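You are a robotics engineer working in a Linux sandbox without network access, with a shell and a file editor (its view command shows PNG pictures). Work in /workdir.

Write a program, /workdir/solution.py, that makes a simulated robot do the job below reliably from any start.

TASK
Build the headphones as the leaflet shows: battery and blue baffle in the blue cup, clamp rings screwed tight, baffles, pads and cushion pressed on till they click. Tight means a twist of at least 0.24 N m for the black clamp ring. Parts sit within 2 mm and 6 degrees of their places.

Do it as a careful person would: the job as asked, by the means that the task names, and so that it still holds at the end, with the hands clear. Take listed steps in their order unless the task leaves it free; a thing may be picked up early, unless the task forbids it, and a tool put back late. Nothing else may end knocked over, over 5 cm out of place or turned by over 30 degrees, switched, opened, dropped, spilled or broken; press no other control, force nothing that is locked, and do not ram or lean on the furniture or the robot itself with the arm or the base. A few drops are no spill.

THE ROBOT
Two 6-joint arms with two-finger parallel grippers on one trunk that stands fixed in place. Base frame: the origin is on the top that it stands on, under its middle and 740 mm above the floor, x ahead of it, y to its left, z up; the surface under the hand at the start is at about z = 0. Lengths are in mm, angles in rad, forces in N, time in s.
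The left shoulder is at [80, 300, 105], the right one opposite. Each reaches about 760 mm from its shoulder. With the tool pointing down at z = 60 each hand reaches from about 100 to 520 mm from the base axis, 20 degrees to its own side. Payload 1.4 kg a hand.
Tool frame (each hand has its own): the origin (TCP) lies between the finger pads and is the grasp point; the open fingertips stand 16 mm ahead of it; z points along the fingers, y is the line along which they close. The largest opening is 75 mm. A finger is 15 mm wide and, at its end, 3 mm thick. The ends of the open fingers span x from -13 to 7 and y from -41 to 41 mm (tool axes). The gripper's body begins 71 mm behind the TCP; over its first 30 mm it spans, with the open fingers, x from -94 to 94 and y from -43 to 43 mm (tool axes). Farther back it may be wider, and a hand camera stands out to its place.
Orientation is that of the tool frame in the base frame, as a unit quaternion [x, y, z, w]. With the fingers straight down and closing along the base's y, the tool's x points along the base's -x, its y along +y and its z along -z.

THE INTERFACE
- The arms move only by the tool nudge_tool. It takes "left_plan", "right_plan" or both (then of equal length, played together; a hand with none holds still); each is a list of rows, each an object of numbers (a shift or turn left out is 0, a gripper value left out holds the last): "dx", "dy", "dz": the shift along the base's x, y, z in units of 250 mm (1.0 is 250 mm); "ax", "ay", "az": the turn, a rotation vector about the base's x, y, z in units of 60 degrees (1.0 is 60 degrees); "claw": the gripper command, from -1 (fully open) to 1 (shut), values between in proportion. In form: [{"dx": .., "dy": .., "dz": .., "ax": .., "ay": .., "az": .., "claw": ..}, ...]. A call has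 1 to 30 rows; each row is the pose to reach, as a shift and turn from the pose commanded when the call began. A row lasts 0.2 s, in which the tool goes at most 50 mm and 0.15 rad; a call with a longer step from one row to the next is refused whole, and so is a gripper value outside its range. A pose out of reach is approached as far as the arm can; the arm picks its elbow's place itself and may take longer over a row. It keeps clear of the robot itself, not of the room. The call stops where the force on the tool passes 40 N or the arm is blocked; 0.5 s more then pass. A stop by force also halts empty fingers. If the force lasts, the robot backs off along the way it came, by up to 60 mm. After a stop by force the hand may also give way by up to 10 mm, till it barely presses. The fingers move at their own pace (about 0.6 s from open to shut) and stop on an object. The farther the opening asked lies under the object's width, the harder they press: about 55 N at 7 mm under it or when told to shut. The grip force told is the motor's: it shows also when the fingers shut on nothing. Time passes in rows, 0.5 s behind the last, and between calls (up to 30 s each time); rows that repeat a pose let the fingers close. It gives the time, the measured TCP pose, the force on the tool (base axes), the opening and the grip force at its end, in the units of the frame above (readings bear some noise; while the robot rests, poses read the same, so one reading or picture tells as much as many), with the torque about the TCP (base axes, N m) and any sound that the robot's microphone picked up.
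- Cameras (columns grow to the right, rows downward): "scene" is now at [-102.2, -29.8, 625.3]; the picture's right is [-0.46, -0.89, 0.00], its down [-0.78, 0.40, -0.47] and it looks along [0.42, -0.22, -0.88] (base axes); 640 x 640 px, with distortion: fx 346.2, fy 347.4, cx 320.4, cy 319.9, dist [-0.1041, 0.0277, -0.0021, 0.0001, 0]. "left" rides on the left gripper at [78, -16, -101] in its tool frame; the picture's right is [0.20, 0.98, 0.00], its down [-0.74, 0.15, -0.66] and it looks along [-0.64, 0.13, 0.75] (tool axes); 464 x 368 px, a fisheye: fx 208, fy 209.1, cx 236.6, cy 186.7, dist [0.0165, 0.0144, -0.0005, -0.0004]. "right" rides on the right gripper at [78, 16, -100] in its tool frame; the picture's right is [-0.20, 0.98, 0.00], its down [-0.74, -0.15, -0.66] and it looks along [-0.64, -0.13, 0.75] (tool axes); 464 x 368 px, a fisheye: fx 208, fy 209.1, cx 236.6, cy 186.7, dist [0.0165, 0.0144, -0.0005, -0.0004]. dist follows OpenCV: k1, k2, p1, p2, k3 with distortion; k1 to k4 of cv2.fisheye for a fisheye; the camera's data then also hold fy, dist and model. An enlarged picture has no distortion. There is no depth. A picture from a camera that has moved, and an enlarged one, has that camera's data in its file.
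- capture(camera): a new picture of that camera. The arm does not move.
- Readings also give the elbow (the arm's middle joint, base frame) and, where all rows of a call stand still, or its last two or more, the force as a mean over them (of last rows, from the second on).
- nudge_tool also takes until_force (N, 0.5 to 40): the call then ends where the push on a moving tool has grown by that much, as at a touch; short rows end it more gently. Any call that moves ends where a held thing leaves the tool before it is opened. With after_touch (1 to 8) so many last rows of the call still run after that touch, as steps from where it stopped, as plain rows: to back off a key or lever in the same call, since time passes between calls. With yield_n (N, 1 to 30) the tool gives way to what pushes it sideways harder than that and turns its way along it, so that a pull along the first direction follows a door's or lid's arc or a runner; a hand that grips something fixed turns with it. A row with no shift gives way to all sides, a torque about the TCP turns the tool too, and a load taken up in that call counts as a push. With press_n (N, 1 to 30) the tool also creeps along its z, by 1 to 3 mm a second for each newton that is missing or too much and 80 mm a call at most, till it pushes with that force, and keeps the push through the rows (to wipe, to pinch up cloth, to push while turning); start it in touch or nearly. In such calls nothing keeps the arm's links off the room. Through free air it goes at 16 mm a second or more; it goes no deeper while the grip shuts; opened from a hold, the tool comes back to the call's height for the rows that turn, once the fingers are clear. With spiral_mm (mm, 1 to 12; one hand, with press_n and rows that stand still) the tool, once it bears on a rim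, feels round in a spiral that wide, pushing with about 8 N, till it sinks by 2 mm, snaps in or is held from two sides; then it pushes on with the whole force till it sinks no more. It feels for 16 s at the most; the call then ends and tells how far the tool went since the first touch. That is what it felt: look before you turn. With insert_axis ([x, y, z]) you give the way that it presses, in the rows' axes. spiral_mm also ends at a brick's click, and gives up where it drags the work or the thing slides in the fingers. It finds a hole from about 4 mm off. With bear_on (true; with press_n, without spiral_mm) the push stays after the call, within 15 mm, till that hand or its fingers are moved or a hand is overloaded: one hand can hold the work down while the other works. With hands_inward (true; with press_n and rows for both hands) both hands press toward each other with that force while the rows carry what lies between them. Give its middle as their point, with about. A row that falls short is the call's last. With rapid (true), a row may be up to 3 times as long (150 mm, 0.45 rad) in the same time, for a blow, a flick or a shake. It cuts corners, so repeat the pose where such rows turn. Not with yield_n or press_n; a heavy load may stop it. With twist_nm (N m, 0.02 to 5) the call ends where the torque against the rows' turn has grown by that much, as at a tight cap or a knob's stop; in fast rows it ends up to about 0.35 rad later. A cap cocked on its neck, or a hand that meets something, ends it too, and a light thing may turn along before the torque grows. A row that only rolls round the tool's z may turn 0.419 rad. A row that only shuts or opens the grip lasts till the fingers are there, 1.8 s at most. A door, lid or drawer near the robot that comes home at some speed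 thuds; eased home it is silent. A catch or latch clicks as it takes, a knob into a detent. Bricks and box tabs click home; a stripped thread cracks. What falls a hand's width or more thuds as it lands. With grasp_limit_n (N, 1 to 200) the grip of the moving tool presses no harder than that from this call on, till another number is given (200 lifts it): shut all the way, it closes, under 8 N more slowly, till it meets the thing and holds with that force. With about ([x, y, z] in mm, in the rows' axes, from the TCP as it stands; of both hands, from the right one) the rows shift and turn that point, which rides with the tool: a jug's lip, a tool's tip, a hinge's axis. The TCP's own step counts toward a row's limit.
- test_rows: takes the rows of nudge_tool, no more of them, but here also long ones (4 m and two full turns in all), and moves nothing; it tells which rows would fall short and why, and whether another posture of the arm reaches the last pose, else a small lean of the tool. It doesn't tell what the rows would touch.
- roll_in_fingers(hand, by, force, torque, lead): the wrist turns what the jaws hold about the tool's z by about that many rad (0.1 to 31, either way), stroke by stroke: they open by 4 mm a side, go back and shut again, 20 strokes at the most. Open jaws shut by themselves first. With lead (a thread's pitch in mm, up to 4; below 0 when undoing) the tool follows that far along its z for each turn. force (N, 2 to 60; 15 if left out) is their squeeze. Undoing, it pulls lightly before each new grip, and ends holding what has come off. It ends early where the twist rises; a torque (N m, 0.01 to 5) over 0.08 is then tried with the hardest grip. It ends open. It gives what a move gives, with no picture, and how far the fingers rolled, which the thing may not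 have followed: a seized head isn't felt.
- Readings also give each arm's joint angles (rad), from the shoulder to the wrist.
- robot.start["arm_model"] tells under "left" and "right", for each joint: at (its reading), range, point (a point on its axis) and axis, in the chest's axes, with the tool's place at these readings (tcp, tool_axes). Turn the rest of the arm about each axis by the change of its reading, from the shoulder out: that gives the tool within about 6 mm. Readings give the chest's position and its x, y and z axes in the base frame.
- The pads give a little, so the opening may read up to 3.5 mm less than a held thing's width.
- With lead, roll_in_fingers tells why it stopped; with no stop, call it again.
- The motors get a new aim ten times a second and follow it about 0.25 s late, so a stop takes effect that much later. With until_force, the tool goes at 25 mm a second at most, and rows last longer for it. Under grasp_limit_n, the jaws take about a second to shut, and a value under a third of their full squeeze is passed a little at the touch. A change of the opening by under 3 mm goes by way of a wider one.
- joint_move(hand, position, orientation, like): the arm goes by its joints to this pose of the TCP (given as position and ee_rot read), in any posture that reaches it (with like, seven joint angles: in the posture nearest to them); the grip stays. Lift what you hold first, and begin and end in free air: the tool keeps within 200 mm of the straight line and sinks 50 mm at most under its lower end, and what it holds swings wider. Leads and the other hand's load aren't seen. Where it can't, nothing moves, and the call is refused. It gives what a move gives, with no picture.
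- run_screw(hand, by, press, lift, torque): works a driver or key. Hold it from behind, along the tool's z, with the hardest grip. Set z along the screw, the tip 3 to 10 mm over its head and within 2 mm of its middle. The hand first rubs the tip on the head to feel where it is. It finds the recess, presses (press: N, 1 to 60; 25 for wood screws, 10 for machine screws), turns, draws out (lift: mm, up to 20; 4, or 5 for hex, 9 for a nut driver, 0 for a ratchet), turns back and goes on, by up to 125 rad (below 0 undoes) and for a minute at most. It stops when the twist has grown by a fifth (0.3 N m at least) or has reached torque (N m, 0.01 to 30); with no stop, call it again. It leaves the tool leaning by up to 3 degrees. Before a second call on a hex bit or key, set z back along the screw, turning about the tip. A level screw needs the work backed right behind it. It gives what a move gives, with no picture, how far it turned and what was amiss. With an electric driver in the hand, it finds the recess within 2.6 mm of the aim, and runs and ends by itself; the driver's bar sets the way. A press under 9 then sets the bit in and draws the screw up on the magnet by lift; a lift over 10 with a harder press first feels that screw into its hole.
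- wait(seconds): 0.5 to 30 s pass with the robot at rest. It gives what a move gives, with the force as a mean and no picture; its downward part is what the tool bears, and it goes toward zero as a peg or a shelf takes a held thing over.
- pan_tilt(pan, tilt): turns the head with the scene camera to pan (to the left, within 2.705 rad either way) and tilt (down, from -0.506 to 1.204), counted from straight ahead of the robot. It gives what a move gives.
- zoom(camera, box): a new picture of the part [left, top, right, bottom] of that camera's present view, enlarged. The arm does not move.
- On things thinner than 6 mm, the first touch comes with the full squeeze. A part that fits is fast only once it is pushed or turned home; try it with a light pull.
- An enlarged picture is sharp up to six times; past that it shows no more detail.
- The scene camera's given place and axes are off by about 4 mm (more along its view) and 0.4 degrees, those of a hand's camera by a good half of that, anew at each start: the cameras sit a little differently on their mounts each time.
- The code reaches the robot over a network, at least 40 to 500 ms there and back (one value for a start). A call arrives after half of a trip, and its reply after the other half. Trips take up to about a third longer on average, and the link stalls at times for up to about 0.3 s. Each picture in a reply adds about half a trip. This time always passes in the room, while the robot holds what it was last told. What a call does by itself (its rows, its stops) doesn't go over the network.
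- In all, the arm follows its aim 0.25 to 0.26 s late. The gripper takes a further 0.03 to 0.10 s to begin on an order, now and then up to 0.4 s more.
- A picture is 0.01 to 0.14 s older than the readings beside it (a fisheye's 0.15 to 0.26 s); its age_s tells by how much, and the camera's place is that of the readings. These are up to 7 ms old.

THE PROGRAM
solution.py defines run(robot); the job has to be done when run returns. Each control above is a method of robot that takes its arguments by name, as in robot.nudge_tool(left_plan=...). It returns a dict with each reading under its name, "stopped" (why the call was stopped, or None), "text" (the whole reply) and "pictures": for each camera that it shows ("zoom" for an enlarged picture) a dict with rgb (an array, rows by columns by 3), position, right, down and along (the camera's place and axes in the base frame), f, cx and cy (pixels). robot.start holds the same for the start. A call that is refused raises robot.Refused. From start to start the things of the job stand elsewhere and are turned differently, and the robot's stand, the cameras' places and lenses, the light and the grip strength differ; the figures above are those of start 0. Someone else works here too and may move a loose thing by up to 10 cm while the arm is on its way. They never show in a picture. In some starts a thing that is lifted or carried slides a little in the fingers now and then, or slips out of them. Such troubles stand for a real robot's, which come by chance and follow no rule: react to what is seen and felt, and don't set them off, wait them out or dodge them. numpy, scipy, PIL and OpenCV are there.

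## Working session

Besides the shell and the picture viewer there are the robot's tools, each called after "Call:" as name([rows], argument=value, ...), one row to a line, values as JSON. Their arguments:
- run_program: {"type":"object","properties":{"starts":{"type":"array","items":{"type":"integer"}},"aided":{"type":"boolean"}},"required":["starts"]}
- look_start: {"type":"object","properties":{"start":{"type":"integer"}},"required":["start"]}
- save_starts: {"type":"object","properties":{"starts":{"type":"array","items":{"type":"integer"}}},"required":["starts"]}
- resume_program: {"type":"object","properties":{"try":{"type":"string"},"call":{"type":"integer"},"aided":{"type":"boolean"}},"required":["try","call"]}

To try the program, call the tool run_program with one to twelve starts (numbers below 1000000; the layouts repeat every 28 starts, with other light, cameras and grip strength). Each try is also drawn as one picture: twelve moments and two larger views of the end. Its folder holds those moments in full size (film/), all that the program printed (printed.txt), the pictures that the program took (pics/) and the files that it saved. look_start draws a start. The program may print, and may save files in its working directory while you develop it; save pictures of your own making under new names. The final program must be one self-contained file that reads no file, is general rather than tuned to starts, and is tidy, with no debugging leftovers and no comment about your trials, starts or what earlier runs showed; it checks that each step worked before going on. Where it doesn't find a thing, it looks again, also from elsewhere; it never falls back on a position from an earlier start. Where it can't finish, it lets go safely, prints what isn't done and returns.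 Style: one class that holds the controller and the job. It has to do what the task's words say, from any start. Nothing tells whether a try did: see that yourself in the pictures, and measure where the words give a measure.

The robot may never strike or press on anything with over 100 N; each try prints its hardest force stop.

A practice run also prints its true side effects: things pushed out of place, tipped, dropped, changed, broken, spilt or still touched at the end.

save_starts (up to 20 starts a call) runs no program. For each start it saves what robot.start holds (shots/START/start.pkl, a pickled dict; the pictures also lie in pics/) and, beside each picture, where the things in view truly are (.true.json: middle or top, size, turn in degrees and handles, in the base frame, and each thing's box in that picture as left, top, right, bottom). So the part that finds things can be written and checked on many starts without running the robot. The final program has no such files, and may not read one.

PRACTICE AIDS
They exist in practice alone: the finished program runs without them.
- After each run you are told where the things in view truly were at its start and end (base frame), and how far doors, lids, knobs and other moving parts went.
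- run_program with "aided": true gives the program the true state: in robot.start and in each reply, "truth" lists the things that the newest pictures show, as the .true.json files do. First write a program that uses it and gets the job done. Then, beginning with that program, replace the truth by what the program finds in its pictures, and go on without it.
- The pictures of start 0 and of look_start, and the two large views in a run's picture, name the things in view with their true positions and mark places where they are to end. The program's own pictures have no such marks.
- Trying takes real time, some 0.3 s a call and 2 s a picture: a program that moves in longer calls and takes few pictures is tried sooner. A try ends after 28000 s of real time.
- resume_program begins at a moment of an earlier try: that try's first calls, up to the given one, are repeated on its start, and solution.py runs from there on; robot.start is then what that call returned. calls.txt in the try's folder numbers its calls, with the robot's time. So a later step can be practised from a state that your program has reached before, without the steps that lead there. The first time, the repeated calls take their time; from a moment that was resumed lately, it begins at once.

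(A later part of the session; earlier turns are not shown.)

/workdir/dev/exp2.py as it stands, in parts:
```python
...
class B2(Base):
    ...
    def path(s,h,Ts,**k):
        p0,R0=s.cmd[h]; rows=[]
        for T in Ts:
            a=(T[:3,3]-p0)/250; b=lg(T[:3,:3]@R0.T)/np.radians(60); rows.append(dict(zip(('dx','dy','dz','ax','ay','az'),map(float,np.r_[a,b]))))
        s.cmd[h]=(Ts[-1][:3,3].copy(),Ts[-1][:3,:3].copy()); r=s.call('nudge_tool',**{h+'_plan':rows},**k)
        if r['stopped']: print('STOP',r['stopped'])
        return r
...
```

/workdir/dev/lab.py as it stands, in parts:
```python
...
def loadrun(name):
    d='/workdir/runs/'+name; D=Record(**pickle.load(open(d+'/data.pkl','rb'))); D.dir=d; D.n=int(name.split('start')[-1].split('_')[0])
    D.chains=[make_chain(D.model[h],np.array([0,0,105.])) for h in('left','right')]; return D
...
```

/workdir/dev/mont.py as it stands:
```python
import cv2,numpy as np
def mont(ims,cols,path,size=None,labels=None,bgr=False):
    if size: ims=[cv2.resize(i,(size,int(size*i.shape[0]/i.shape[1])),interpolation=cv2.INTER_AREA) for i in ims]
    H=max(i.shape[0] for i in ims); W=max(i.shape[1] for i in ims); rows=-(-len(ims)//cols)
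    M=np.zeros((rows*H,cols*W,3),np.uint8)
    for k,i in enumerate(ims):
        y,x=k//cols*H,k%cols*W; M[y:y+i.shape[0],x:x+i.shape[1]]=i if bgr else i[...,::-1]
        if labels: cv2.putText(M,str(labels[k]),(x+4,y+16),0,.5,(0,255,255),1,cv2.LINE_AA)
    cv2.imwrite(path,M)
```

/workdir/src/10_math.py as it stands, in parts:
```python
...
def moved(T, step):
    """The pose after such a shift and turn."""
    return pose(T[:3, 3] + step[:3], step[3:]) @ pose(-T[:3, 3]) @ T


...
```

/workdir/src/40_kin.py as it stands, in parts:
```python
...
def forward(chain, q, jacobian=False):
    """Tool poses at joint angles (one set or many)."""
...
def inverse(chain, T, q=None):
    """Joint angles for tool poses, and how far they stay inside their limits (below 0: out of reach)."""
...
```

```bash
cd /workdir && cat src/50_arm.py src/60_plan.py
```

```text
# ---------------------------------------------------------------- the controller and the job

class Setback(Exception):
    """A step didn't work; it is tried anew from a fresh look."""


class HeadphoneBuilder:
    # An arm's error is: joint offsets (6), a shift of its base (3), and a local rest at the tool (6).
    ERROR_SIGMAS = [.015] * 3 + [.05] * 3 + [5, 5, 3] + [.7] * 3 + [.003] * 3

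    def __init__(self, robot):
        self.robot = robot
        self.readings = robot.start
        self.sounds = ''
        self.arms = [self.make_arm(name, side) for name, side in (('left', 1), ('right', -1))]
        self.read(robot.start)
        self.frame = None
        self.parts = []

    def make_arm(self, name, side):
        start = self.robot.start
        chain = make_chain(start['arm_model'][name], np.array(start['chest position']))
        lens = start['pictures'][name]
        mount = inv(self.read_pose(name)) @ axes_pose(lens['position'], [lens[k] for k in ('right', 'down', 'along')])
        tie = np.eye(15)                    # the base shift makes up for most of what the offsets do to the tool
        tie[6:9, :6] = -forward(chain, chain.at, True)[1][:3]
        return Record(name=name, side=side, chain=chain, lens=lens, mount=mount, error=np.zeros(15),
                      doubt=tie @ spread(*self.ERROR_SIGMAS) @ tie.T, aim=None, adrift=True, q=None,
                      lead=np.zeros(6), opening=75., held=None)

    # ------------------------------------------------------------ readings

    def read_pose(self, name):
        turn = Rotation.from_quat(self.readings[name + '_ee_rot']).as_rotvec()
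        return pose(self.readings[name + '_position'], turn)

    def read(self, reply):
        """Takes in a reply.  The tool's position is told more finely than the joints, so it refines them."""
        self.readings = reply
        for arm in self.arms:
            q = np.array(reply[arm.name + '_joint angles'])[JOINTS]
            here, slope = forward(arm.chain, q, True)
            arm.q = q + np.linalg.pinv(slope[:3]) @ (reply[arm.name + '_position'] - here[:3, 3])
            arm.opening = reply[arm.name + '_grip_width']

    def call(self, control, **arguments):
        reply = getattr(self.robot, control)(**arguments)
        if 'left_position' in reply:
            self.read(reply)
            self.sounds += reply['text']
        return reply

    def tool(self, arm, q=None, error=None):
        """True pose of the tool at joint readings."""
        q, error = arm.q if q is None else q, arm.error if error is None else error
        return pose(error[6:9]) @ forward(arm.chain, q + error[:6]) @ pose(error[9:12], error[12:])

    def joints(self, arm, T, near=None):
        """Joint readings at which the tool truly has the poses T, and the room left to the joints' limits."""
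        error = arm.error
        T = pose(-error[6:9]) @ T @ inv(pose(error[9:12], error[12:]))
        q, room = inverse(arm.chain, T, None if near is None else near + error[:6])
        q = q - error[:6]
        return q, np.minimum(room, np.minimum(q - arm.chain.limits[:, 0], arm.chain.limits[:, 1] - q).min(-1))

    # ------------------------------------------------------------ motion

    def rows(self, arm, poses):
        steps = change(arm.aim, poses) / ([250] * 3 + [pi / 3] * 3)
        return [dict(zip(('dx', 'dy', 'dz', 'ax', 'ay', 'az'), step.tolist())) for step in steps]

    def anchor(self, arm):
        """Makes the commanded pose known again, where the arm is; only in free air."""
        T = forward(arm.chain, arm.q)
        self.call('joint_move', hand=arm.name, position=T[:3, 3].tolist(),
                  orientation=Rotation.from_matrix(T[:3, :3]).as_quat().tolist())
        arm.aim, arm.adrift = T, False

    def command(self, arm, commands, opening=None, **options):
        """Plays joint commands, one to a row.  Tells whether the arm went through them all."""
        poses = []
        for T in forward(arm.chain, np.clip(commands, *(arm.chain.limits + [.004, -.004]).T)):
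            last = poses[-1] if poses else arm.aim
            step = change(last, T)
            count = int(max(norm(step[:3]) / 48, norm(step[3:]) / .145)) + 1
            poses += [moved(last, step * (k + 1) / count) for k in range(count)]
        while poses:
            turned = norm(change(arm.aim, np.array(poses[:30]))[:, 3:], axis=1)
            count = int(np.cumprod(turned < 2.7).sum())
            rows = self.rows(arm, np.array(poses[:count]))
            if opening is not None:
                rows[0]['claw'] = float(1 - np.clip(opening, 0, 75) / 37.5)
            reply = self.call('nudge_tool', **{arm.name + '_plan': rows}, **options)
            arm.aim, poses = poses[count - 1], poses[count:]
            if reply['stopped'] or any('out of reach' in key for key in reply):
                arm.aim, arm.adrift = forward(arm.chain, arm.q), True
                return False
        return True

    def follow(self, arm, path, opening=None, **options):
        """Takes the joints along a path, each led by as much as friction holds it back."""
        commands, last = [], arm.q
        for q in path:
            arm.lead = np.clip(arm.lead + (q - last) / .0008, -1, 1)
            commands.append(q + arm.lead * SLACK * .7)
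            last = q
        return self.command(arm, np.array(commands), opening, **options)

    def line(self, arm, start, end, speed, near):
        """Joint path of a straight move at speed mm a row, slowing at its end."""
        step = change(start, end)
        count = int(np.ceil(norm(step * LEVER) / speed * 1.5))
        shares = np.sin(np.arange(1, count + 1) / count * pi / 2)
        return self.joints(arm, np.array([moved(start, step * share) for share in shares]), near)[0]

    def glide(self, arm, T, speed=12, opening=None, **options):
        return self.follow(arm, self.line(arm, self.tool(arm), T, speed, arm.q), opening, **options)

    def route(self, arm, goal, height, start=None):
        """Joint path up to a height of the tool, across and down to the joint angles goal."""
        start = arm.q if start is None else start
        ends = self.tool(arm, np.array([start, goal]))
        raised = ends.copy()
        raised[:, 2, 3] = np.maximum(ends[:, 2, 3], height)
        tops = np.clip(self.joints(arm, raised, np.array([start, goal]))[0], *(arm.chain.limits + [.02, -.02]).T)
        between = np.linspace(*tops, 20)
        lengths = norm(change(self.tool(arm, between[:-1]), self.tool(arm, between[1:])) * LEVER * [1, 1, 1, 2, 2, 2],
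                       axis=1)
        count = int(lengths.sum() / 36 * 1.3) + 1
        shares = np.arange(1, count + 1) / count
        shares = (shares + (1 - np.cos(shares * pi)) / 2) / 2
        across = tops[0] + shares[:, None] * (tops[1] - tops[0])
        level = self.tool(arm, across)
        level[:, 2, 3] = raised[0, 2, 3] + shares * (raised[1, 2, 3] - raised[0, 2, 3])
        across, room = self.joints(arm, level, across)
        up, down = (np.linspace(a, b, 2 + int(rise / 20))[1:] for a, b, rise in
                    zip((start, tops[1]), (tops[0], goal), (raised - ends)[:, 2, 3]))
        return np.clip(np.vstack([up, across, down]), *(arm.chain.limits + [.02, -.02]).T)

    def travel(self, arm, T, height, opening=None):
        """Goes to a tool pose by way of free air."""
        goal, room = self.joints(arm, T)
        if room < 0 or not self.follow(arm, self.route(arm, goal, height), opening):
            raise Setback(f'the {arm.name} arm did not get to its goal')
        if arm.adrift:
            self.anchor(arm)

    def settle(self, arm, T, tolerance=.4, tries=4):
        """Creeps to a tool pose until the fingertips are within tolerance of their place."""
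        goal = self.joints(arm, T, arm.q)[0]
        for _ in range(tries):
            miss = carry(self.tool(arm), TIP) - carry(T, TIP)
            if norm(miss * [1, 1, .6]) < tolerance:
                return True
            self.follow(arm, [goal, goal])
        return False

    def jaws(self, arm, opening, **options):
        """Moves the fingers alone."""
        row = {'claw': float(1 - np.clip(opening, 0, 75) / 37.5)}
        return self.call('nudge_tool', **{arm.name + '_plan': [row]}, **options)

    # ------------------------------------------------------------ looking

    def look(self, arm, point=None, radius=None):
        """A picture from a hand: all of it, or enlarged on a ball round a point."""
        T = self.tool(arm)
        view = Record(lens=arm.lens, pose=T @ arm.mount, rgb=arm.lens['rgb'])
        view = self.picture(arm.name, view, point, radius)
        opening = arm.opening
        view.blockers = [lambda points: hand_distance(carry(inv(T), points), opening) - .6]
        return view

    def picture(self, camera, view, point, radius):
        if point is None:
            lens = self.call('capture', camera=camera)['pictures'][camera]
        else:
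            size = np.array(view.rgb.shape[1::-1])
            half = min(radius * view.lens['f'] / norm(point - view.pose[:3, 3]), size.min() / 2)
            middle = np.clip(project(view, point), half, size - half)
            box = np.r_[middle - half, middle + half].round().astype(int).tolist()
            lens = self.call('zoom', camera=camera, box=box)['pictures']['zoom']
        rgb = cv2.GaussianBlur(lens['rgb'].astype(np.float32), (0, 0), .7)
        return Record(lens=lens, pose=view.pose, rgb=rgb, blockers=[])

    def find_fingers(self, arm):
        """Corrects the camera's place on the hand by where it sees the open fingertips."""
        T = self.tool(arm)
        view = self.look(arm, carry(T, np.array([0, 0, 8.])), 52)
        rows = tip_outline(75)
        found = fit(view, lambda *_: rows, slide(view, lambda *_: rows, T, 30), spread(3, 3, 3, .003, .003, .003),
                    (5, 3, 2, 1.5), mean=T)
        if found.score > .7:
            arm.mount = inv(found.pose) @ view.pose
        return found.score > .7

    def fix(self, arm, view, model, T, reach=0, least=.6):
        """Corrects an arm's error by where a view of it shows a fixed shape whose true pose is T."""
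        def seeming(error):
            return twist(inv(T) @ self.tool(arm) @ inv(self.tool(arm, error=error)) @ T)

        slope = np.array([seeming(arm.error + 1e-4 * step) for step in np.eye(15)]).T / 1e-4
        prior = slope @ arm.doubt @ slope.T
        starts = [T]
        if reach:
            starts.append(slide(view, model, T, reach))
        found = max((fit(view, model, start, prior * 4, mean=T) for start in starts), key=lambda f: f.score)
        if found.score < least or found.count < 30:
            return False
        found = fit(view, model, found.pose, prior, (2, 1.5), mean=T)
        gain = arm.doubt @ slope.T @ inv(prior)
        arm.error = arm.error + gain @ twist(inv(T) @ found.pose)
        arm.doubt = arm.doubt - gain @ (prior - inv(inv(prior) + found.info)) @ gain.T
        view.pose = self.tool(arm) @ arm.mount
        return True

    def forget(self, arm, share=1.):
        """The local part of an arm's error changes as the arm moves: lets go of a share of it."""
        keep = np.r_[np.ones(9), np.full(6, 1 - share)]
        arm.error = arm.error * keep
        arm.doubt = arm.doubt * np.outer(keep, keep) + spread(*self.ERROR_SIGMAS) * (1 - keep ** 2)

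    def cup_pose(self, colour):
        return self.frame @ pose(CUP_AT[colour])

    # ------------------------------------------------------------ planning

    def seat_pose(self, part, colour):
        at = CUP_AT[colour] if colour else APEX_AT
        return self.frame @ pose(at) @ pose((0, 0, part.kind.seat), (0, 0, part.kind.seat_yaw))

    def obstacles(self, but=None):
        """Shapes and poses of everything on the board."""
        things = [(FIXTURES, self.frame), (BAND, self.frame @ pose(APEX_AT))]
        things += [(model, self.cup_pose(colour)) for colour in CUP for model in (CUP[colour], POCKET)]
        return things + [(part.kind.model, part.pose) for part in self.parts if part is not but]

    def clearance(self, points, but=None):
        """Least distances of sets of points from the table and the board, and from the things on them."""
        ground = np.minimum(points[..., 2], distances(BOARD, carry(inv(self.frame), points))[0]).min(-1)
        gaps = np.full(points.shape[:-1], 20.)
        low = points[..., 2] < 100
        for model, T in self.obstacles(but):
            local = carry(inv(T), points[low])
            near = norm(local[:, :2], axis=1) < model.reach + 20
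            gap = np.full(len(local), 20.)
            gap[near] = distances(model, local[near]).min(0)
            gaps[low] = np.minimum(gaps[low], gap)
        return ground, gaps.min(-1)

    def strain(self, arm, poses, rise, opening, but=None, snug=False):
        """How awkward tool poses are to take, coming from rise mm higher (inf: impossible)."""
        q, room = self.joints(arm, poses)
        room = np.minimum(room, self.joints(arm, pose((0, 0, rise)) @ poses, q)[1])
        cost = np.full(len(poses), np.inf)
        ok = room > .04
        if ok.any():
            points = carry(poses[ok], hand_points(opening))
            ground, gap = self.clearance(points, but)
            near = norm(points[..., :2] - arm.chain.base, axis=-1).min(-1)
            out = norm(poses[ok, :2, 3] - arm.chain.base, axis=-1)
            cost[ok] = np.where((ground > .5) & (gap > (.2 if snug else 1.2)) & (near > 45), 0, np.inf)
            cost[ok] += (np.maximum(0, 6 - gap) / (4 if snug else 2)) ** 2 + (np.maximum(0, 130 - near) / 30) ** 2
            cost[ok] += (np.maximum(0, .25 - room[ok]) / .15) ** 2 + (tilt(poses[ok] @ pose(turn=(pi, 0, 0))) / .4) ** 2
            cost[ok] += (np.maximum(0, out - 380) / 80) ** 2 + (q[ok, 5] / 2.5) ** 2
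        return cost

    def turns(self, part):
        """The turns that leave a part as it is."""
        return np.array([yaw(2 * pi * k / part.kind.symmetry) for k in range(part.kind.symmetry)])

    def options(self, part, goal, pitches, arms=None):
        """Ways to pick a part up and set it down at goal, best first."""
        turns, found = self.turns(part), []
        for arm in arms or self.arms:
            for grip, width in part.kind.grips:
                holds = np.array([turn @ grip_pose(grip, pitch) for pitch in pitches for turn in turns])
                picks = self.strain(arm, part.pose @ holds, 40, width + 10, part).reshape(len(pitches), -1)
                if picks.min() < np.inf:
                    places = self.strain(arm, goal @ holds, part.kind.entry + 14, width + 3, part, True)
                    costs = (picks + places.reshape(len(pitches), -1).min(1, keepdims=True)).ravel()
                    found += [Record(arm=arm, hold=hold, width=width, cost=cost)
                              for hold, cost in zip(holds, costs) if cost < np.inf]
        return sorted(found, key=lambda option: option.cost)
```

```bash
cd /workdir && cat dev/core.py dev/lab.py dev/exp4.py; cat solution.py
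```

```text
import glob,pickle,sys,os
_src=''.join(open(f).read() for f in sorted(glob.glob('/workdir/src/*.py')))
import linecache; linecache.cache['SRC']=(len(_src),None,_src.splitlines(True),'SRC'); exec(compile(_src,'SRC','exec'))
from mont import mont
np.set_printoptions(precision=2,suppress=True,linewidth=220)
def V(c):
    v=Record(lens={k:c[k] for k in c if k!='rgb'},raw=c['rgb'],rgb=cv2.GaussianBlur(c['rgb'].astype(np.float32),(0,0),.7),pose=axes_pose(c['position'],[c['right'],c['down'],c['along']]),blockers=[])
    return v
def drawv(v,items,scale=1.5,flip=True):
    im=cv2.resize(np.clip(getattr(v,'raw',v.rgb),0,255).astype(np.uint8),None,fx=scale,fy=scale,interpolation=cv2.INTER_CUBIC)
    for m,T in items:
        rows=m(v,T) if callable(m) else outline(v,m,T)
        if not len(rows): continue
        for u,w in zip((project(v,carry(T,rows[:,:3]))+.5)*scale-.5,rows[:,6:9]): cv2.circle(im,(int(u[0]*16),int(u[1]*16)),12,(0,255,0) if w.any() else (255,0,255),-1,cv2.LINE_AA,4)
    return np.ascontiguousarray(im[::-1,::-1]) if flip else im
def loadv(tag):
    C=[]
    for n in(2,22,23,14):
        for p in pickle.load(open(f'/workdir/runs/006_start{n}/data.pkl','rb'))['pics']:
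            if tag in p['tag']: v=V(p); v.n=n; v.P=p['P']; v.tag=p['tag']; v.true=[t for t in p['truth'] if norm(np.array(t['centre'])-p['P'])<3]; C.append(v)
    return C
def bundle(C,build,g,free,its=6,prior=spread(20,20,20,.1,.1,.1),reaches=(4,3,2,2,1.5,1.5,1.5,1.5,1.5,1.5),quiet=False):
    """C: views with .T ; build(g dict)->shape"""
    g=dict(g); ng=len(free); h=np.array([.01]*3+[1e-4]*3)
    def pts(m,v,T,idx,flip):
        e=m.edges[idx]; sight=unit(e[:,:3]-carry(inv(T),v.pose[:3,3])); side=unit(np.cross(e[:,3:6],sight))*flip
        return e[:,:3]+e[:,12:13]*side
    for it in range(its):
        n=ng+6*len(C); A=np.zeros((n,n)); B=np.zeros(n); rs=[]; m=build(g); ms=[]
        for k in free:
            for d in(.002,-.002):
                mm=build({**g,k:g[k]+d})
                if len(mm.edges)==len(m.edges): break
            ms.append((mm,d))
        for k,v in enumerate(C):
            T=v.T; rows=outline(v,m,T,2000); U,N,ok=find_edges(v,rows,T,reaches[it]); rows,U,N=rows[ok],U[ok],N[ok]
            e=m.edges; sight=unit(e[:,:3]-carry(inv(T),v.pose[:3,3])); side=unit(np.cross(e[:,3:6],sight)); fl=np.where(dot(side,e[:,6:9]+e[:,9:12])<0,-1,1)[:,None]
            from scipy.spatial import cKDTree
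            idx=cKDTree(e[:,:3]+e[:,12:13]*side*fl).query(rows[:,:3])[1]
            f=lambda x,mm:dot(project(v,carry(T@pose(x[:3],x[3:]),pts(mm,v,T,idx,fl[idx])))-U,N)
            z=np.zeros(6); r=f(z,m); J=np.stack([(f(z,mm)-r)/d for mm,d in ms]+[(f(np.eye(6)[j]*h[j],m)-r)/h[j] for j in range(6)],1)
            w=1/(1+(r/max(reaches[it]/3,.5))**2); I=np.r_[:ng,ng+6*k:ng+6*k+6]
            A[np.ix_(I,I)]+=J.T@(J*w[:,None]); B[I]+=J.T@(w*r); rs.append(r)
        A+=np.diag(np.r_[np.ones(ng)*2,np.tile(1/np.diag(prior),len(C))]); x=-np.linalg.solve(A,B)
        for j,k in enumerate(free): g[k]+=x[j]
        for k,v in enumerate(C): v.T=v.T@pose(x[ng+6*k:ng+6*k+3],x[ng+6*k+3:ng+6*k+6])
    sd=np.sqrt(np.diag(inv(A))[:ng])
    print(', '.join('%s=%.2f(%.2f)'%(k,g[k],s) for k,s in zip(free,sd)),'med',np.median(abs(np.concatenate(rs))).round(3)); return g
def multi(v,m,T,prior,starts,reach=50):
    o=[fit(v,m,slide(v,m,T@s,reach),prior,most=150) for s in starts]; b=max(o,key=lambda f:f.score)
    return fit(v,m,b.pose,prior,(3,2,1.5))
from core import *
import time,traceback
DOWN=np.diag([-1.,1,-1,1])
def down(p,yw=0,pitch=0): return pose(p)@yaw(yw)@pose(turn=[0,-pitch,0])@DOWN
class Lab(HeadphoneBuilder):
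    def __init__(s,robot):
        s.log=[]; s.views=[]; s.truth=robot.start.get('truth'); s.n=int(os.getcwd().split('start')[-1].split('_')[0]); s.f=open('log.txt','w')
        super().__init__(robot)
    def p(s,*a): print('[%d %.0f]'%(len(s.log),s.readings['time_s']),*a,file=s.f,flush=True)
    def call(s,c,**k):
        r=super().call(c,**k)
        if r.get('truth'): s.truth=r['truth']
        s.log.append(dict(c=c,k=k,r={a:b for a,b in r.items() if a!='pictures'},q=[a.q for a in s.arms],aim=[a.aim for a in s.arms]))
        known=('time_s','left_','right_','chest','head','text','pictures','truth','stopped')
        ex={a:b for a,b in r.items() if not a.startswith(known) and 'joints allow' not in a and 'times; it has' not in a}
        if ex or r.get('stopped'): s.p('  !',c,r.get('stopped'),ex)
        return r
    def picture(s,camera,view,point,radius):
        v=super().picture(camera,view,point,radius); v.i=len(s.log); v.raw=v.lens['rgb']
        arm=[a for a in s.arms if a.name==camera]
        s.views.append(dict(i=v.i,cam=camera,pose=v.pose,lens={k:x for k,x in v.lens.items() if k!='rgb'},tag=getattr(s,'tag',''),**(dict(q=arm[0].q,tool=s.tool(arm[0]),mount=arm[0].mount,opening=arm[0].opening,error=arm[0].error) if arm else {})))
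        return v
    def show(s,v,items,tag=''): cv2.imwrite('v%03d_%s.jpg'%(v.i,tag),drawv(v,items,1)[...,::-1],[1,90])
    def find(s,name): return [t for t in s.truth if name in t['name']]
    def save(s): pickle.dump(dict(log=s.log,views=s.views,frame=s.frame,arms=[dict(error=a.error,doubt=a.doubt,mount=a.mount) for a in s.arms],model=s.robot.start.get('arm_model')),open('data.pkl','wb'))

def loadrun(name):
    d='/workdir/runs/'+name; D=Record(**pickle.load(open(d+'/data.pkl','rb'))); D.dir=d; D.n=int(name.split('start')[-1].split('_')[0])
    D.chains=[make_chain(D.model[h],np.array([0,0,105.])) for h in('left','right')]; return D
def getv(D,m):
    f=sorted(glob.glob(D.dir+'/pics/*.png'),key=lambda f:int(os.path.basename(f).split('_')[0]))[-len(D.views):][[x['i'] for x in D.views].index(m['i'])]; raw=cv2.imread(f)[...,::-1].copy()
    v=Record(**m); v.raw=raw; v.rgb=cv2.GaussianBlur(raw.astype(np.float32),(0,0),.7); v.blockers=[]
    if 'tool' in m: v.blockers=[lambda p:hand_distance(carry(inv(m['tool']),p),m['opening'])-.6]
    return v
from lab import *
NAMES={'battery':'battery','module':'module','felt':'felt','blue baffle':'blue baffle','red baffle':'red baffle','driver':'driver','grille':'grille','clamp':'ring','ear pad':'pad','cushion':'cushion'}
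D6=np.array([1,1,1,57.3,57.3,57.3])
class X(Lab):
    def setup(b):
        T=b.robot.start['truth']; F=[t for t in T if 'frame' in t['name']][0]['centre']; b.frame=pose([F[0],F[1],12])
        for t in T:
            for k,n in NAMES.items():
                if k in t['name']:
                    K=KINDS[n]; P=pose(t['centre'])@yaw(np.radians(t['yaw'])+(pi/2 if n=='cushion' else 0))@pose([-K.middle[0],0,-t['size'][2]/2])
                    b.parts.append(Record(name=n,kind=K,pose=P,tilt=t['tilt'],done=False))
        for a in b.arms: b.anchor(a); a.ready=False
    def calibrate(b,arm):
        cs=sorted(CUP,key=lambda c:norm(b.cup_pose(c)[:2,3]-arm.chain.base))
        ok=False
        for k,(colour,yw,pitch,h) in enumerate([(cs[0],0,0,85),(cs[1],.7,.3,75),(cs[0],-.9,0,70)]):
            C=b.cup_pose(colour); az=np.arctan2(*(C[:2,3]-arm.chain.base)[::-1]); T=down(C[:3,3]+[0,0,h],az+yw,pitch); T=pose(T[:3,:3]@[-(h-60)*.4,0,0])@T
            if b.joints(arm,T)[1]<.05: continue
            b.travel(arm,T,100,75)
            if not ok: ok=b.find_fingers(arm)
            b.forget(arm); v=b.look(arm,C[:3,3]+[0,0,22],80 if k==0 else 58); b.fix(arm,v,CUP[colour],C,100 if k==0 else 40)
        arm.ready=True; b.p('cal',ok,arm.error*([57]*6+[1]*6+[57]*3))
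    def locate(b,v,part,T,sig,reach,tries=1):
        m=part.kind.model; prior=spread(*sig[:5],sig[5] if part.kind.symmetry<24 else 1e-4); rng=np.random.default_rng(1)
        T1=slide(v,m,T,reach) if reach else T
        S=[T1]+[T1@pose(rng.normal(size=3)*.7,rng.normal(size=3)*np.sqrt(np.diag(prior))[3:]*.7) for _ in range(tries-1)]
        f=max((fit(v,m,s,prior,mean=T,most=150) for s in S),key=lambda f:f.score)
        return fit(v,m,f.pose,prior,(3,2,1.5),mean=T)
    def pick(b,part,goal,pitches=(0,-.2,.2,-.4,.4,-.6,.6)):
        o=b.options(part,goal,pitches)[0]; arm=o.arm; K=part.kind
        if not arm.ready: b.calibrate(arm)
        other=[a for a in b.arms if a is not arm][0]
        if abs(b.tool(other)[1,3])<380: b.travel(other,down([250,other.side*450,120],other.side*.67),120)
        G=part.pose@o.hold; b.travel(arm,pose([0,0,40])@G,100,75); b.tag=part.name
        v=b.look(arm,carry(part.pose,K.middle),K.radius+22); f=b.locate(v,part,part.pose,(6,6,2,.02,.02,.1),50,5); b.show(v,[(K.model,f.pose)],'see')
        b.p('see',part.name,arm.name,'%.2f %.2f'%(o.cost,f.score),change(part.pose,f.pose)*D6); part.pose=f.pose
        G=part.pose@o.hold; b.glide(arm,pose([0,0,10])@G,15,o.width+10); b.glide(arm,G,4); b.settle(arm,G,1,2); T=b.tool(arm)
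        b.p(' at',twist(inv(G)@T)*D6); b.jaws(arm,0); H=inv(b.tool(arm))@part.pose; b.p(' grip',arm.opening,b.readings[arm.name+'_finger_force'],twist(inv(T)@b.tool(arm))*D6)
        b.glide(arm,pose([0,0,20])@b.tool(arm),8); arm.held=H; b.inhand(arm,part); return arm,o
    def inhand(b,arm,part,v=None):
        K=part.kind; P=b.tool(arm)@arm.held; own=v is None
        if own: v=b.look(arm,carry(P,K.middle),K.radius+12)
        f=b.locate(v,part,P,(1.5,1.5,1.5,.04,.04,.04),12 if own else 0,5 if own else 2); b.p(' held %.2f'%f.score,twist(inv(P)@f.pose)*D6)
        if own: b.show(v,[(K.model,f.pose)],'held')
        if f.score>.4: arm.held=inv(b.tool(arm))@f.pose
    def sight(b,arm,part,colour,tag,share=.5):
        C=b.cup_pose(colour); K=part.kind; b.forget(arm,share); v=b.look(arm,C[:3,3]+[0,0,28],56); b.inhand(arm,part,v)
        P=b.tool(arm)@arm.held; Pi=inv(P); v.blockers.append(lambda p:distances(K.model,carry(Pi,p)).min(0)-.5); T=b.tool(arm)
        ok=b.fix(arm,v,CUP[colour],C,20 if share==1 else 0); P=b.tool(arm)@arm.held
        b.p(' fix',ok,change(T,b.tool(arm))*D6); v.blockers=[]; b.show(v,[(CUP[colour],C),(K.model,P)],tag)
        return b.off(part,colour,P)
    def off(b,part,colour,P):
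        S=b.seat_pose(part,colour); t=twist(inv(S)@P)
        if part.kind.symmetry==24: R=inv(S)@P; t[3:]=np.cross([0,0,1],R[:3,2])
        elif part.kind.symmetry==2: t[5]=wrap(2*np.arctan2((inv(S)@P)[1,0],(inv(S)@P)[0,0]))/2
        return t*D6
    def aimfor(b,arm,part,colour,near=False):
        S=b.seat_pose(part,colour)
        if near:
            R=inv(S)@b.tool(arm)@arm.held; a=np.arctan2(R[1,0],R[0,0]); n=part.kind.symmetry
            return S@yaw(a if n==24 else round(a*n/2/pi)*2*pi/n)@inv(arm.held)
        Ts=S@b.turns(part)@inv(arm.held); c=b.strain(arm,pose([0,0,1.5])@Ts,part.kind.entry+14,arm.opening+3,part,True); b.p(' place cost',c.min())
        return Ts[c.argmin()]
    def over(b,arm,part,colour):
        T=b.aimfor(arm,part,colour); up=max(part.kind.entry+6,0); b.travel(arm,pose([0,0,up])@T,95)
        b.p('over',b.sight(arm,part,colour,'over',1)); return b.aimfor(arm,part,colour,True)
    def state(b,arm,part,colour,tag): b.p(tag,b.off(part,colour,b.tool(arm)@arm.held),'F',b.readings[arm.name+'_force'],arm.opening)
    def wiggle(b,arm,T,z0,z1,r0,r1,n=24,per=5.):
        q=b.joints(arm,np.array([pose([0,0,z])@T for z in np.linspace(z0,z1,n)]),arm.q)[0]; J=forward(arm.chain,q[0],True)[1]; lev=norm(J[:2,3:5],axis=0)
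        a=np.arange(n)*2*pi/per; r=np.linspace(r0,r1,n); w=np.zeros((n,6)); w[:,3]=np.cos(a)*(r/lev[0]+.005); w[:,4]=np.sin(a)*(r/lev[1]+.004); w[-1]=0
        lead=np.clip((q[-1]-q[0])/.002,-1,1)*SLACK*.7*[1,1,1,0,0,1]; b.command(arm,q+w+lead); arm.lead=lead/SLACK/.7
def run(robot):
    b=X(robot)
    try:
        b.setup()
        for name,colour in(('battery','blue'),('module','red')):
            part=[p for p in b.parts if p.name==name][0]
            if part.tilt: continue
            arm,o=b.pick(part,b.seat_pose(part,colour)); T=b.over(arm,part,colour); e=part.kind.entry; rng=np.random.default_rng(b.n)
            for k,mode in enumerate(('plain','plain','wig','wig','wig','spiral')):
                T=b.aimfor(arm,part,colour,True); b.glide(arm,pose([0,0,e+3])@T,4); b.sight(arm,part,colour,'pre'); T=b.aimfor(arm,part,colour,True)
                if k>2: a=rng.uniform(0,7); T=pose([1.5*np.cos(a),1.5*np.sin(a),0])@T
                b.settle(arm,pose([0,0,e+2])@T,.5,2); b.state(arm,part,colour,'PRE '+mode)
                if mode=='plain': b.glide(arm,pose([0,0,-1.5])@T,1.5)
                if mode=='wig': b.wiggle(arm,T,e+1,-1.5,.5,3)
                if mode=='spiral':
                    r=b.call('nudge_tool',**{arm.name+'_plan':[{}]*3},press_n=6,spiral_mm=4,insert_axis=[0,0,-1]); b.p(r['text'][-600:]); arm.aim=forward(arm.chain,arm.q); arm.adrift=True
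                b.state(arm,part,colour,'POST'); b.p('SEEN',b.sight(arm,part,colour,'post'))
            b.jaws(arm,arm.opening+6); b.glide(arm,pose([0,0,30])@b.tool(arm),8); part.pose=b.seat_pose(part,colour); b.anchor(arm)
    except Exception: b.p(traceback.format_exc())
    finally: b.save()
import sys; sys.path.insert(0,'/workdir/dev')
from exp4 import run
```

```bash
cd /workdir && tail -n 15 runs/009_start0/log.txt; echo ------; tail -n 15 runs/009_start9/log.txt; echo; cat runs/009_start4/log.txt | cut -c1-260 | head -90
```

```text
[9 15] cal True [ 0.63 -0.65  0.38  1.95  0.4   0.24  9.56 -2.18 -2.19  0.07 -0.04 -0.52 -0.17 -0.04 -0.  ]
[10 17]   ! nudge_tool stopped in row 8 (left hand): the arm was blocked; the commanded pose is now the measured one {'the left forearm leant on something, up to 12 N': '', 'stops so far': 1}
[10 17] Traceback (most recent call last):
  File "/workdir/dev/exp4.py", line 79, in run
    arm,o=b.pick(part,b.seat_pose(part,colour)); T=b.over(arm,part,colour); e=part.kind.entry; rng=np.random.default_rng(b.n)
          ~~~~~~^^^^^^^^^^^^^^^^^^^^^^^^^^^^^^^
  File "/workdir/dev/exp4.py", line 33, in pick
    if abs(b.tool(other)[1,3])<380: b.travel(other,down([250,other.side*450,120],other.side*.67),120)
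                                    ~~~~~~~~^^^^^^^^^^^^^^^^^^^^^^^^^^^^^^^^^^^^^^^^^^^^^^^^^^^^^^^^^
  File "SRC", line 594, in travel
    raise Setback(f'the {arm.name} arm did not get to its goal')
core.Setback: the left arm did not get to its goal

------
[9 13] cal True [ 0.35 -0.37  0.55  3.34  3.23 -4.12 14.47 -8.83 -1.86 -0.18 -0.52  0.12 -0.05  0.04 -0.  ]
[10 18]   ! nudge_tool stopped in row 13 (right hand): the arm was blocked (forearm on something outside); the commanded pose is now the measured one {'the right forearm leant on something, up to 31 N': '', 'stops so far': 1}
[10 18] Traceback (most recent call last):
  File "/workdir/dev/exp4.py", line 79, in run
    arm,o=b.pick(part,b.seat_pose(part,colour)); T=b.over(arm,part,colour); e=part.kind.entry; rng=np.random.default_rng(b.n)
          ~~~~~~^^^^^^^^^^^^^^^^^^^^^^^^^^^^^^^
  File "/workdir/dev/exp4.py", line 33, in pick
    if abs(b.tool(other)[1,3])<380: b.travel(other,down([250,other.side*450,120],other.side*.67),120)
                                    ~~~~~~~~^^^^^^^^^^^^^^^^^^^^^^^^^^^^^^^^^^^^^^^^^^^^^^^^^^^^^^^^^
  File "SRC", line 594, in travel
    raise Setback(f'the {arm.name} arm did not get to its goal')
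core.Setback: the right arm did not get to its goal


[9 16] cal True [ 0.47  0.19  0.2   0.86  2.33 -4.16  3.06 -4.71  0.56 -0.33 -0.67 -0.22 -0.09 -0.   -0.  ]
[12 22] see battery left 2.08 0.83 [-0.58 -0.1  -0.61  0.41  0.25 -0.85]
[15 28]  at [-0.68  0.11  0.15  0.11 -0.01 -0.09]
[16 29]  grip 24.9 50.2 [-0.01  0.29 -0.89 -0.25 -0.17 -0.03]
[18 31]  held 0.71 [ 0.3   0.43  1.16  0.05 -2.39 -0.1 ]
[18 31]  place cost 1.8526292116067207
[20 35]  held 0.71 [ 0.01  0.   -0.04 -0.05 -0.25  0.05]
[20 35]  fix True [ 0.43  0.34 -0.16  0.01 -0.05  0.03]
[20 35] over [-1.15 -0.08  6.88 -0.26 -0.21  0.21]
[22 37]  held 0.74 [ 0.08  0.01 -0.07 -0.26 -0.12 -0.18]
[22 37]  fix True [ 0.71  0.04  0.27 -0.05 -0.09 -0.02]
[24 40] PRE plain [-0.05 -0.74  4.98 -0.05  0.26 -0.24] F [0.2, 0.1, -1.5] 24.9
[25 43] POST [-0.54  0.19  1.08  0.23  0.12  0.24] F [0.6, -1.7, 4.7] 24.9
[26 43]  held 0.71 [ 0.2   0.06 -0.34  0.06 -0.14 -0.08]
[26 43]  fix True [-0.22 -0.58  0.37 -0.   -0.06 -0.  ]
[26 43] SEEN [ 0.33 -0.27  1.    0.32  0.01  0.16]
[28 45]  held 0.71 [ 0.   -0.1   0.1  -0.18 -0.02  0.1 ]
[28 45]  fix True [-0.18 -0.8  -0.2  -0.05 -0.12 -0.02]
[30 48] PRE plain [-0.24 -0.74  4.06 -0.25  0.05 -0.03] F [0.4, -1.0, -2.4] 24.9
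[31 51] POST [ 0.19  0.02  0.36 -0.03 -0.07 -0.02] F [2.5, -3.2, 5.2] 24.9
[32 51]  held 0.74 [ 0.09  0.05 -0.19  0.07 -0.04 -0.2 ]
[32 51]  fix True [-0.19  0.23  0.15  0.01  0.02  0.  ]
[32 51] SEEN [-0.36 -0.09  0.29 -0.04 -0.07 -0.22]
[34 53]  held 0.71 [-0.05 -0.02  0.07 -0.25  0.08  0.04]
[34 53]  fix True [ 0.61  0.31 -0.28  0.   -0.04  0.01]
[36 56] PRE wig [-0.21 -0.31  3.7  -0.06 -0.09 -0.05] F [-0.7, 2.1, -2.5] 24.9
[37 62] POST [-1.7  -0.04  0.82  0.07  0.54  0.02] F [2.3, -2.9, 5.2] 24.9
[38 62]  held 0.76 [ 0.01  0.01 -0.02 -0.02 -0.06 -0.07]
[38 62]  fix True [ 0.22  0.38  0.4   0.03 -0.03  0.01]
[38 62] SEEN [-2.01 -0.01  1.29  0.05  0.52 -0.04]
[40 64]  held 0.71 [ 0.05 -0.05 -0.01  0.02 -0.02  0.  ]
[40 64]  fix True [ 0.5   0.35 -0.05  0.03 -0.08  0.01]
[41 66] PRE wig [-0.89  1.28  4.6   0.02  0.1   0.06] F [2.5, -1.2, 1.0] 24.9
[42 72] POST [-1.87  0.65  0.04 -0.13  0.37 -0.13] F [0.8, 0.3, 3.7] 24.9
[43 72]  held 0.76 [-0.08  0.05  0.06  0.08  0.07 -0.04]
[43 72]  fix True [-0.3  -0.99  0.45 -0.04 -0.02 -0.03]
[43 72] SEEN [-0.7   0.07  0.51 -0.08  0.38 -0.2 ]
[45 74]  held 0.76 [-0.   -0.04  0.01 -0.21 -0.01 -0.02]
[45 74]  fix True [ 0.4  -0.49 -0.61 -0.01 -0.07 -0.01]
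[47 78] PRE wig [ 0.14 -2.3   4.04 -0.14  0.15 -0.09] F [-1.0, 2.3, -1.6] 24.9
[48 84] POST [-0.43 -2.57  2.58 -0.11  0.35 -0.11] F [1.2, -1.2, 4.3] 24.9
[49 84]  held 0.74 [ 0.17  0.04 -0.23  0.   -0.21 -0.02]
[49 84]  fix True [ 0.52  1.    0.58  0.01 -0.03  0.03]
[49 84] SEEN [-1.62 -2.19  3.08 -0.12  0.16 -0.1 ]
[51 86]  held 0.74 [-0.05 -0.01  0.09  0.16  0.09  0.04]
[51 86]  fix True [ 0.01 -0.8  -0.25 -0.04 -0.05 -0.01]
[53 89] PRE spiral [-0.53  0.82  4.3  -0.17  0.02 -0.04] F [2.3, -1.4, 0.2] 24.9
[54 107]   ! nudge_tool None {'the left tool went since the first touch': [0.3, 0.1, -0.3]}
[54 107] 358.4]
right_position: [247.8, -450.2, 119.4]
right_ee_rot: [0.33, 0.944, -0.003, -0.003]
right_force: [1.9, 0.1, -0.2]
right_mean force: [1.1, -0.67, 0.16]
right_torque: [-0.01, 0.01, -0.05]
right_grip_width: 74.9
right_finger_force: 0.0
right_joint angles: [-0.672, 0.051, 0.0, 1.798, 1.299, 1.578, 0.002]
right_elbow: [84.7, -319.9, 368.3]
left joints allow a turn about the tool's z of: [1.396, -2.967]
the left tool went since the first touch: [0.3, 0.1, -0.3]
chest position: [0.1, 0.1, 105.0]
chest axes: [[1.0, 0.0, 0.0001], [0.0, 1.0, 0.0], [-0.0001, 0.0, 1.0]]
head pan, tilt: [0.054, 0.97]
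[54 107] POST [-0.51 -0.5   0.15  1.    2.05 -1.48] F [3.7, -2.0, 8.6] 24.9
[55 107]  held 0.71 [ 0.11 -0.02 -0.23  0.07  0.5  -0.19]
[55 107]  fix True [ 0.94  1.47  0.78  0.14 -0.09  0.01]
[55 107] SEEN [-2.16  0.28  0.73  1.12  2.7  -1.66]
[59 119]   ! nudge_tool None {'right hand out of reach, approached as far as the arm can': 'row 23 (row 23: the arm would meet the other arm; short by 15.0 mm and 0.035 rad)'}
[59 119] Traceback (most recent call last):
  File "/workdir/dev/exp4.py", line 79, in run
    arm,o=b.pick(part,b.seat_pose(part,colour)); T=b.over(arm,part,colour); e=part.kind.entry; rng=np.random.default_rng(b.n)
          ~~~~~~^^^^^^^^^^^^^^^^^^^^^^^^^^^^^^^
  File "/workdir/dev/exp4.py", line 31, in pick
    if not arm.ready: b.calibrate(arm)
                      ~~~~~~~~~~~^^^^^
  File "/workdir/dev/exp4.py", line 19, in calibrate
    b.travel(arm,T,100,75)
    ~~~~~~~~^^^^^^^^^^^^^^
  File "SRC", line 594, in travel
    raise Setback(f'the {arm.name} arm did not get to its goal')
core.Setback: the right arm did not get to its goal
```

View /workdir/start0/pics/000_scene.png

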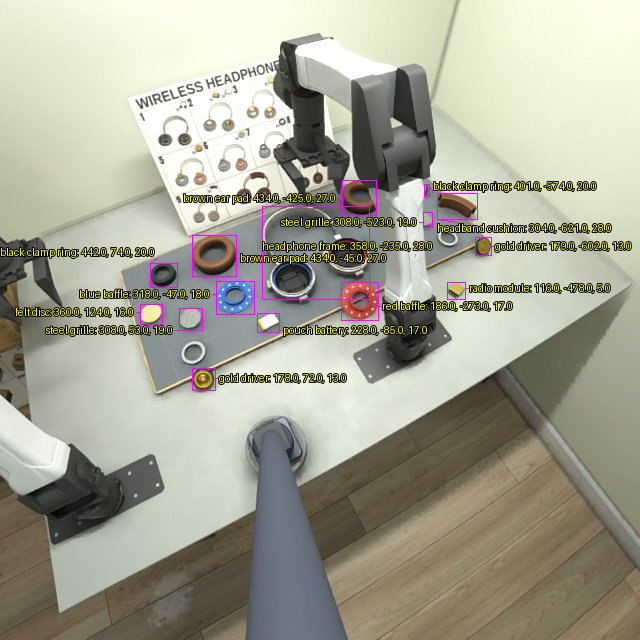

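```bash
cd /workdir && ls runs/009_start0 runs/009_start0/film runs/009_start9/film; cat dev/mont.py; python3 -c "
import sys; sys.path.insert(0,'dev')
from lab import *
for n in (0,9):
    D=loadrun('009_start%d'%n); r=D.log[-1]['r']; print(r['text'][:1500])
"
```

```text
runs/009_start0:
calls.txt
data.pkl
film
film.png
log.txt
pics
printed.txt
solution.py

runs/009_start0/film:
00_0s.png
01_0s.png
02_9s.png
03_9s.png
04_9s.png
05_9s.png
06_15s.png
07_15s.png
08_15s.png
09_15s.png
10_17s.png
11_17s.png

runs/009_start9/film:
00_0s.png
01_0s.png
02_6s.png
03_6s.png
04_6s.png
05_6s.png
06_14s.png
07_14s.png
08_14s.png
09_14s.png
10_18s.png
11_18s.png
import cv2,numpy as np
def mont(ims,cols,path,size=None,labels=None,bgr=False):
    if size: ims=[cv2.resize(i,(size,int(size*i.shape[0]/i.shape[1])),interpolation=cv2.INTER_AREA) for i in ims]
    H=max(i.shape[0] for i in ims); W=max(i.shape[1] for i in ims); rows=-(-len(ims)//cols)
    M=np.zeros((rows*H,cols*W,3),np.uint8)
    for k,i in enumerate(ims):
        y,x=k//cols*H,k%cols*W; M[y:y+i.shape[0],x:x+i.shape[1]]=i if bgr else i[...,::-1]
        if labels: cv2.putText(M,str(labels[k]),(x+4,y+16),0,.5,(0,255,255),1,cv2.LINE_AA)
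    cv2.imwrite(path,M)
time_s: 17.4
left_position: [357.3, 365.7, 118.5]
left_ee_rot: [-0.108, 0.994, 0.002, 0.008]
left_force: [-0.7, -0.4, -1.1]
left_torque: [0.01, -0.01, -0.01]
left_grip_width: 75.0
left_finger_force: 0.1
left_joint angles: [-0.216, 0.278, 0.0, 1.531, 1.318, 1.573, 0.0]
left_elbow: [148.9, 321.9, 359.9]
right_position: [291.3, -307.3, 82.6]
right_ee_rot: [0.44, 0.898, 0.009, 0.013]
right_force: [-0.5, 0.7, -0.6]
right_torque: [0.02, -0.02, 0.02]
right_grip_width: 74.9
right_finger_force: 0.0
right_joint angles: [-0.169, -0.052, 0.0, 2.044, 1.119, 1.56, 0.744]
right_elbow: [65.5, -301.2, 368.1]
left joints allow a turn about the tool's z of: [2.094, -2.094]
the left forearm leant on something, up to 12 N
chest position: [0.2, -0.0, 105.1]
chest axes: [[1.0, 0.0001, 0.0], [-0.0001, 1.0, 0.0], [0.0, 0.0, 1.0]]
head pan, tilt: [-0.476, 1.08]
stops so far: 1
stopped in row 8 (left hand): the arm was blocked; the commanded pose is now the measured one
time_s: 17.5
left_position: [281.3, 220.7, 78.4]
left_ee_rot: [0.527, 0.849, -0.024, 0.03]
left_force: [0.1, -0.6, 0.1]
left_torque: [0.01, 0.0, -0.02]
left_grip_width: 75.0
left_finger_force: 0.1
left_joint angles: [0.424, -0.047, 0.0, 2.047, 1.089, 1.515, -0.688]
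left_elbow: [68.1, 294.8, 367.7]
right_position: [301.9, -393.2, 118.1]
right_ee_rot: [0.183, 0.98, 0.063, 0.046]
right_force: [1.1, 2.7, -0.9]
right_torque: [0.05, -0.08, 0.09]
right_grip_width: 74.9
right_finger_force: 0.0
right_joint angles: [-0.449, 0.063, 0.0, 1.785, 1.237, 1.426, -0.075]
right_elbow: [91.7, -318.2, 367.4]
right joints allow a turn about the tool's z of: [2.269, -2.094]
the right forearm leant on something, up to 31 N
chest position: [0.0, -0.1, 105.0]
chest axes: [[1.0, -0.0001, 0.0], [0.0001, 1.0, 0.0], [0.0, 0.0, 1.0]]
head pan, tilt: [0.318, 1.103]
stops so far: 1
stopped in row 13 (right hand): the arm was blocked (forearm on something outside); the commanded pose is now the measured one
```

```bash
cd /workdir && python3 -c "
import sys; sys.path.insert(0,'dev')
from lab import *
ims=[cv2.imread('runs/009_start0/film/11_17s.png'),cv2.imread('runs/009_start9/film/11_18s.png'),cv2.imread('shots/0/pics/000_left.png'),cv2.imread('shots/9/pics/000_right.png')]
print([None if i is None else i.shape for i in ims])
mont([i for i in ims if i is not None],2,'/tmp/a.png',size=700,bgr=True)
"; ls shots/0/pics
```

```text
[(400, 640, 3), (400, 640, 3), (368, 464, 3), (368, 464, 3)]
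000_left.json
000_left.png
000_left.true.json
000_right.json
000_right.png
000_right.true.json
000_scene.json
000_scene.png
000_scene.true.json
```

View /tmp/a.png

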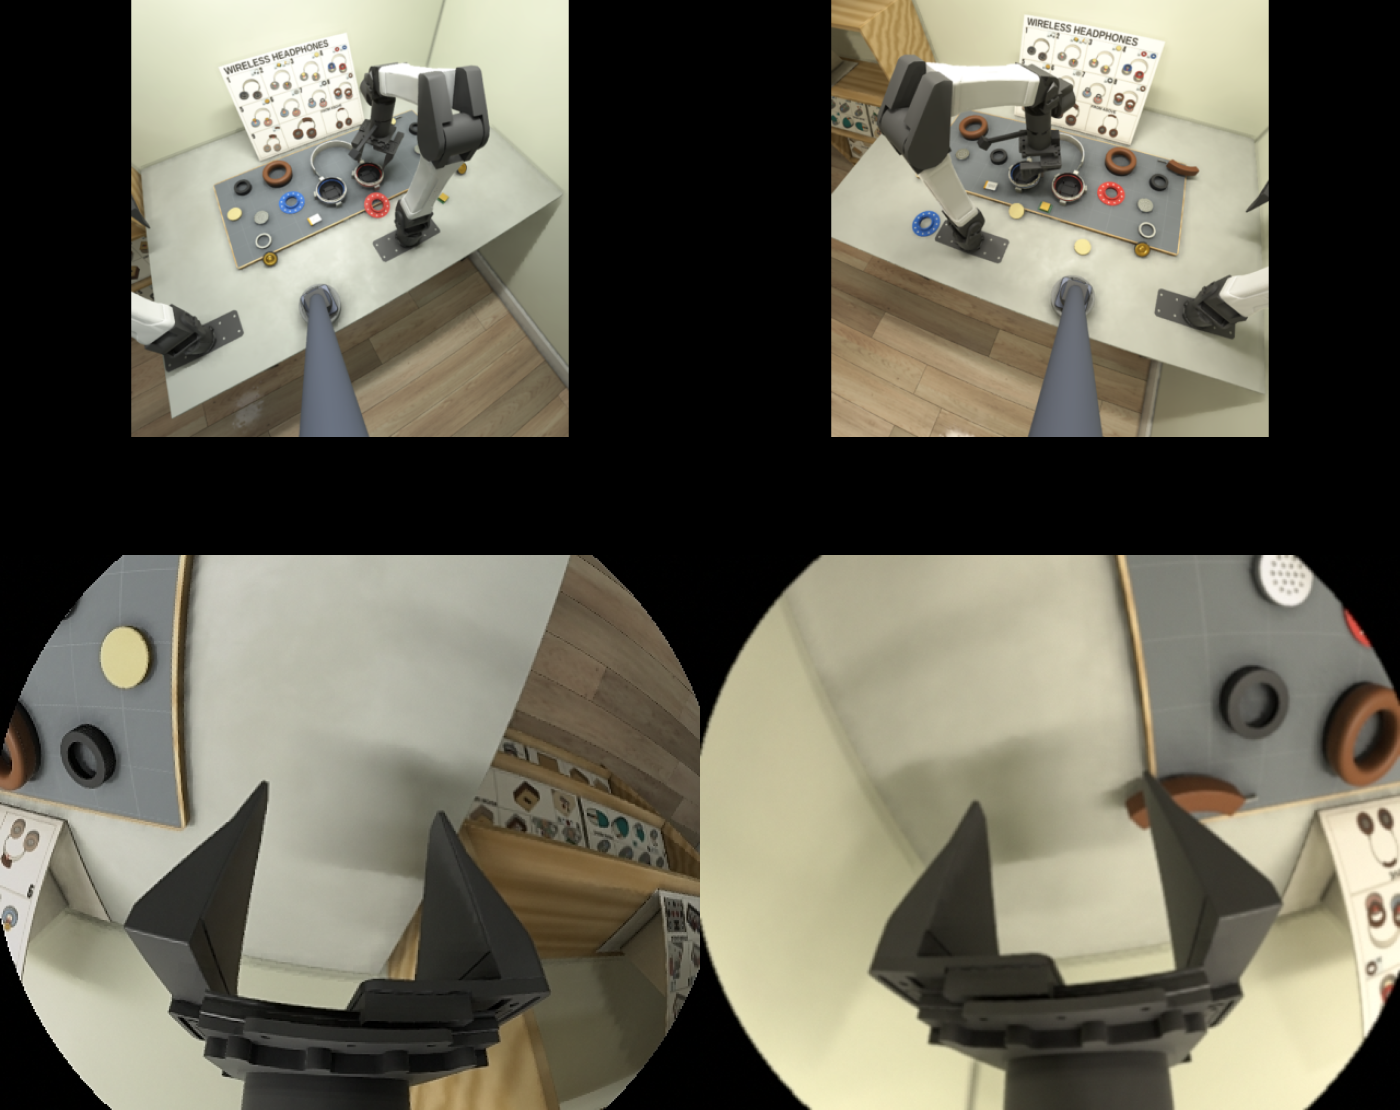

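```bash
cd /workdir
cat > /tmp/k.py <<'E'
import sys; sys.path.insert(0,'/workdir/dev')
from lab import *
X=[];Y=[]
for name in ('009_start2','009_start4','008_start2','008_start0','008_start9'):
    D=loadrun(name)
    for e in D.log:
        if e['c']!='nudge_tool' or e['r']['stopped'] or 'press_n' in e['k']: continue
        for k,h in enumerate(('left','right')):
            if h+'_plan' not in e['k']: continue
            rows=e['k'][h+'_plan'][-1]; st=np.array([rows.get(a,0) for a in('dx','dy','dz','ax','ay','az')])*([250]*3+[pi/3]*3)
            A=moved(e['aim'][k],st); q=e['q'][k]; qc,_=inverse(D.chains[k],A,q); J=forward(D.chains[k],q,True)[1].copy(); J[:3]/=1000
            w=np.r_[e['r'][h+'_force'],e['r'][h+'_torque']]
            if abs(qc-q).max()<.1: X.append(qc-q); Y.append(-J.T@w)
X=np.array(X);Y=np.array(Y); print(len(X))
for j in range(6):
    a=np.polyfit(X[:,j],Y[:,j],1); print(j,a,np.std(Y[:,j]-np.polyval(a,X[:,j])).round(3),np.percentile(X[:,j]*1e3,[1,10,50,90,99]))
print(D.log[5]['r']['text'][-700:])
E
python3 /tmp/k.py
```

```text
213
0 [27.89 -0.  ] 0.165 [-6.41 -4.29 -0.08  4.03  7.52]
1 [18.38  0.11] 0.469 [-15.96 -11.25   2.08  10.8   14.14]
2 [65.4   0.19] 0.671 [-15.88 -11.41   2.07  11.13  14.66]
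3 [-2.12  0.08] 0.513 [-13.45  -8.37  -2.06   5.32  10.36]
4 [ 0.88 -0.  ] 0.131 [-7.53 -4.35  0.24  5.39  8.17]
5 [2.59 0.01] 0.072 [-9.89 -5.98  0.56  6.02  9.87]
1.89 times; it has an f, cx and cy of its own
```

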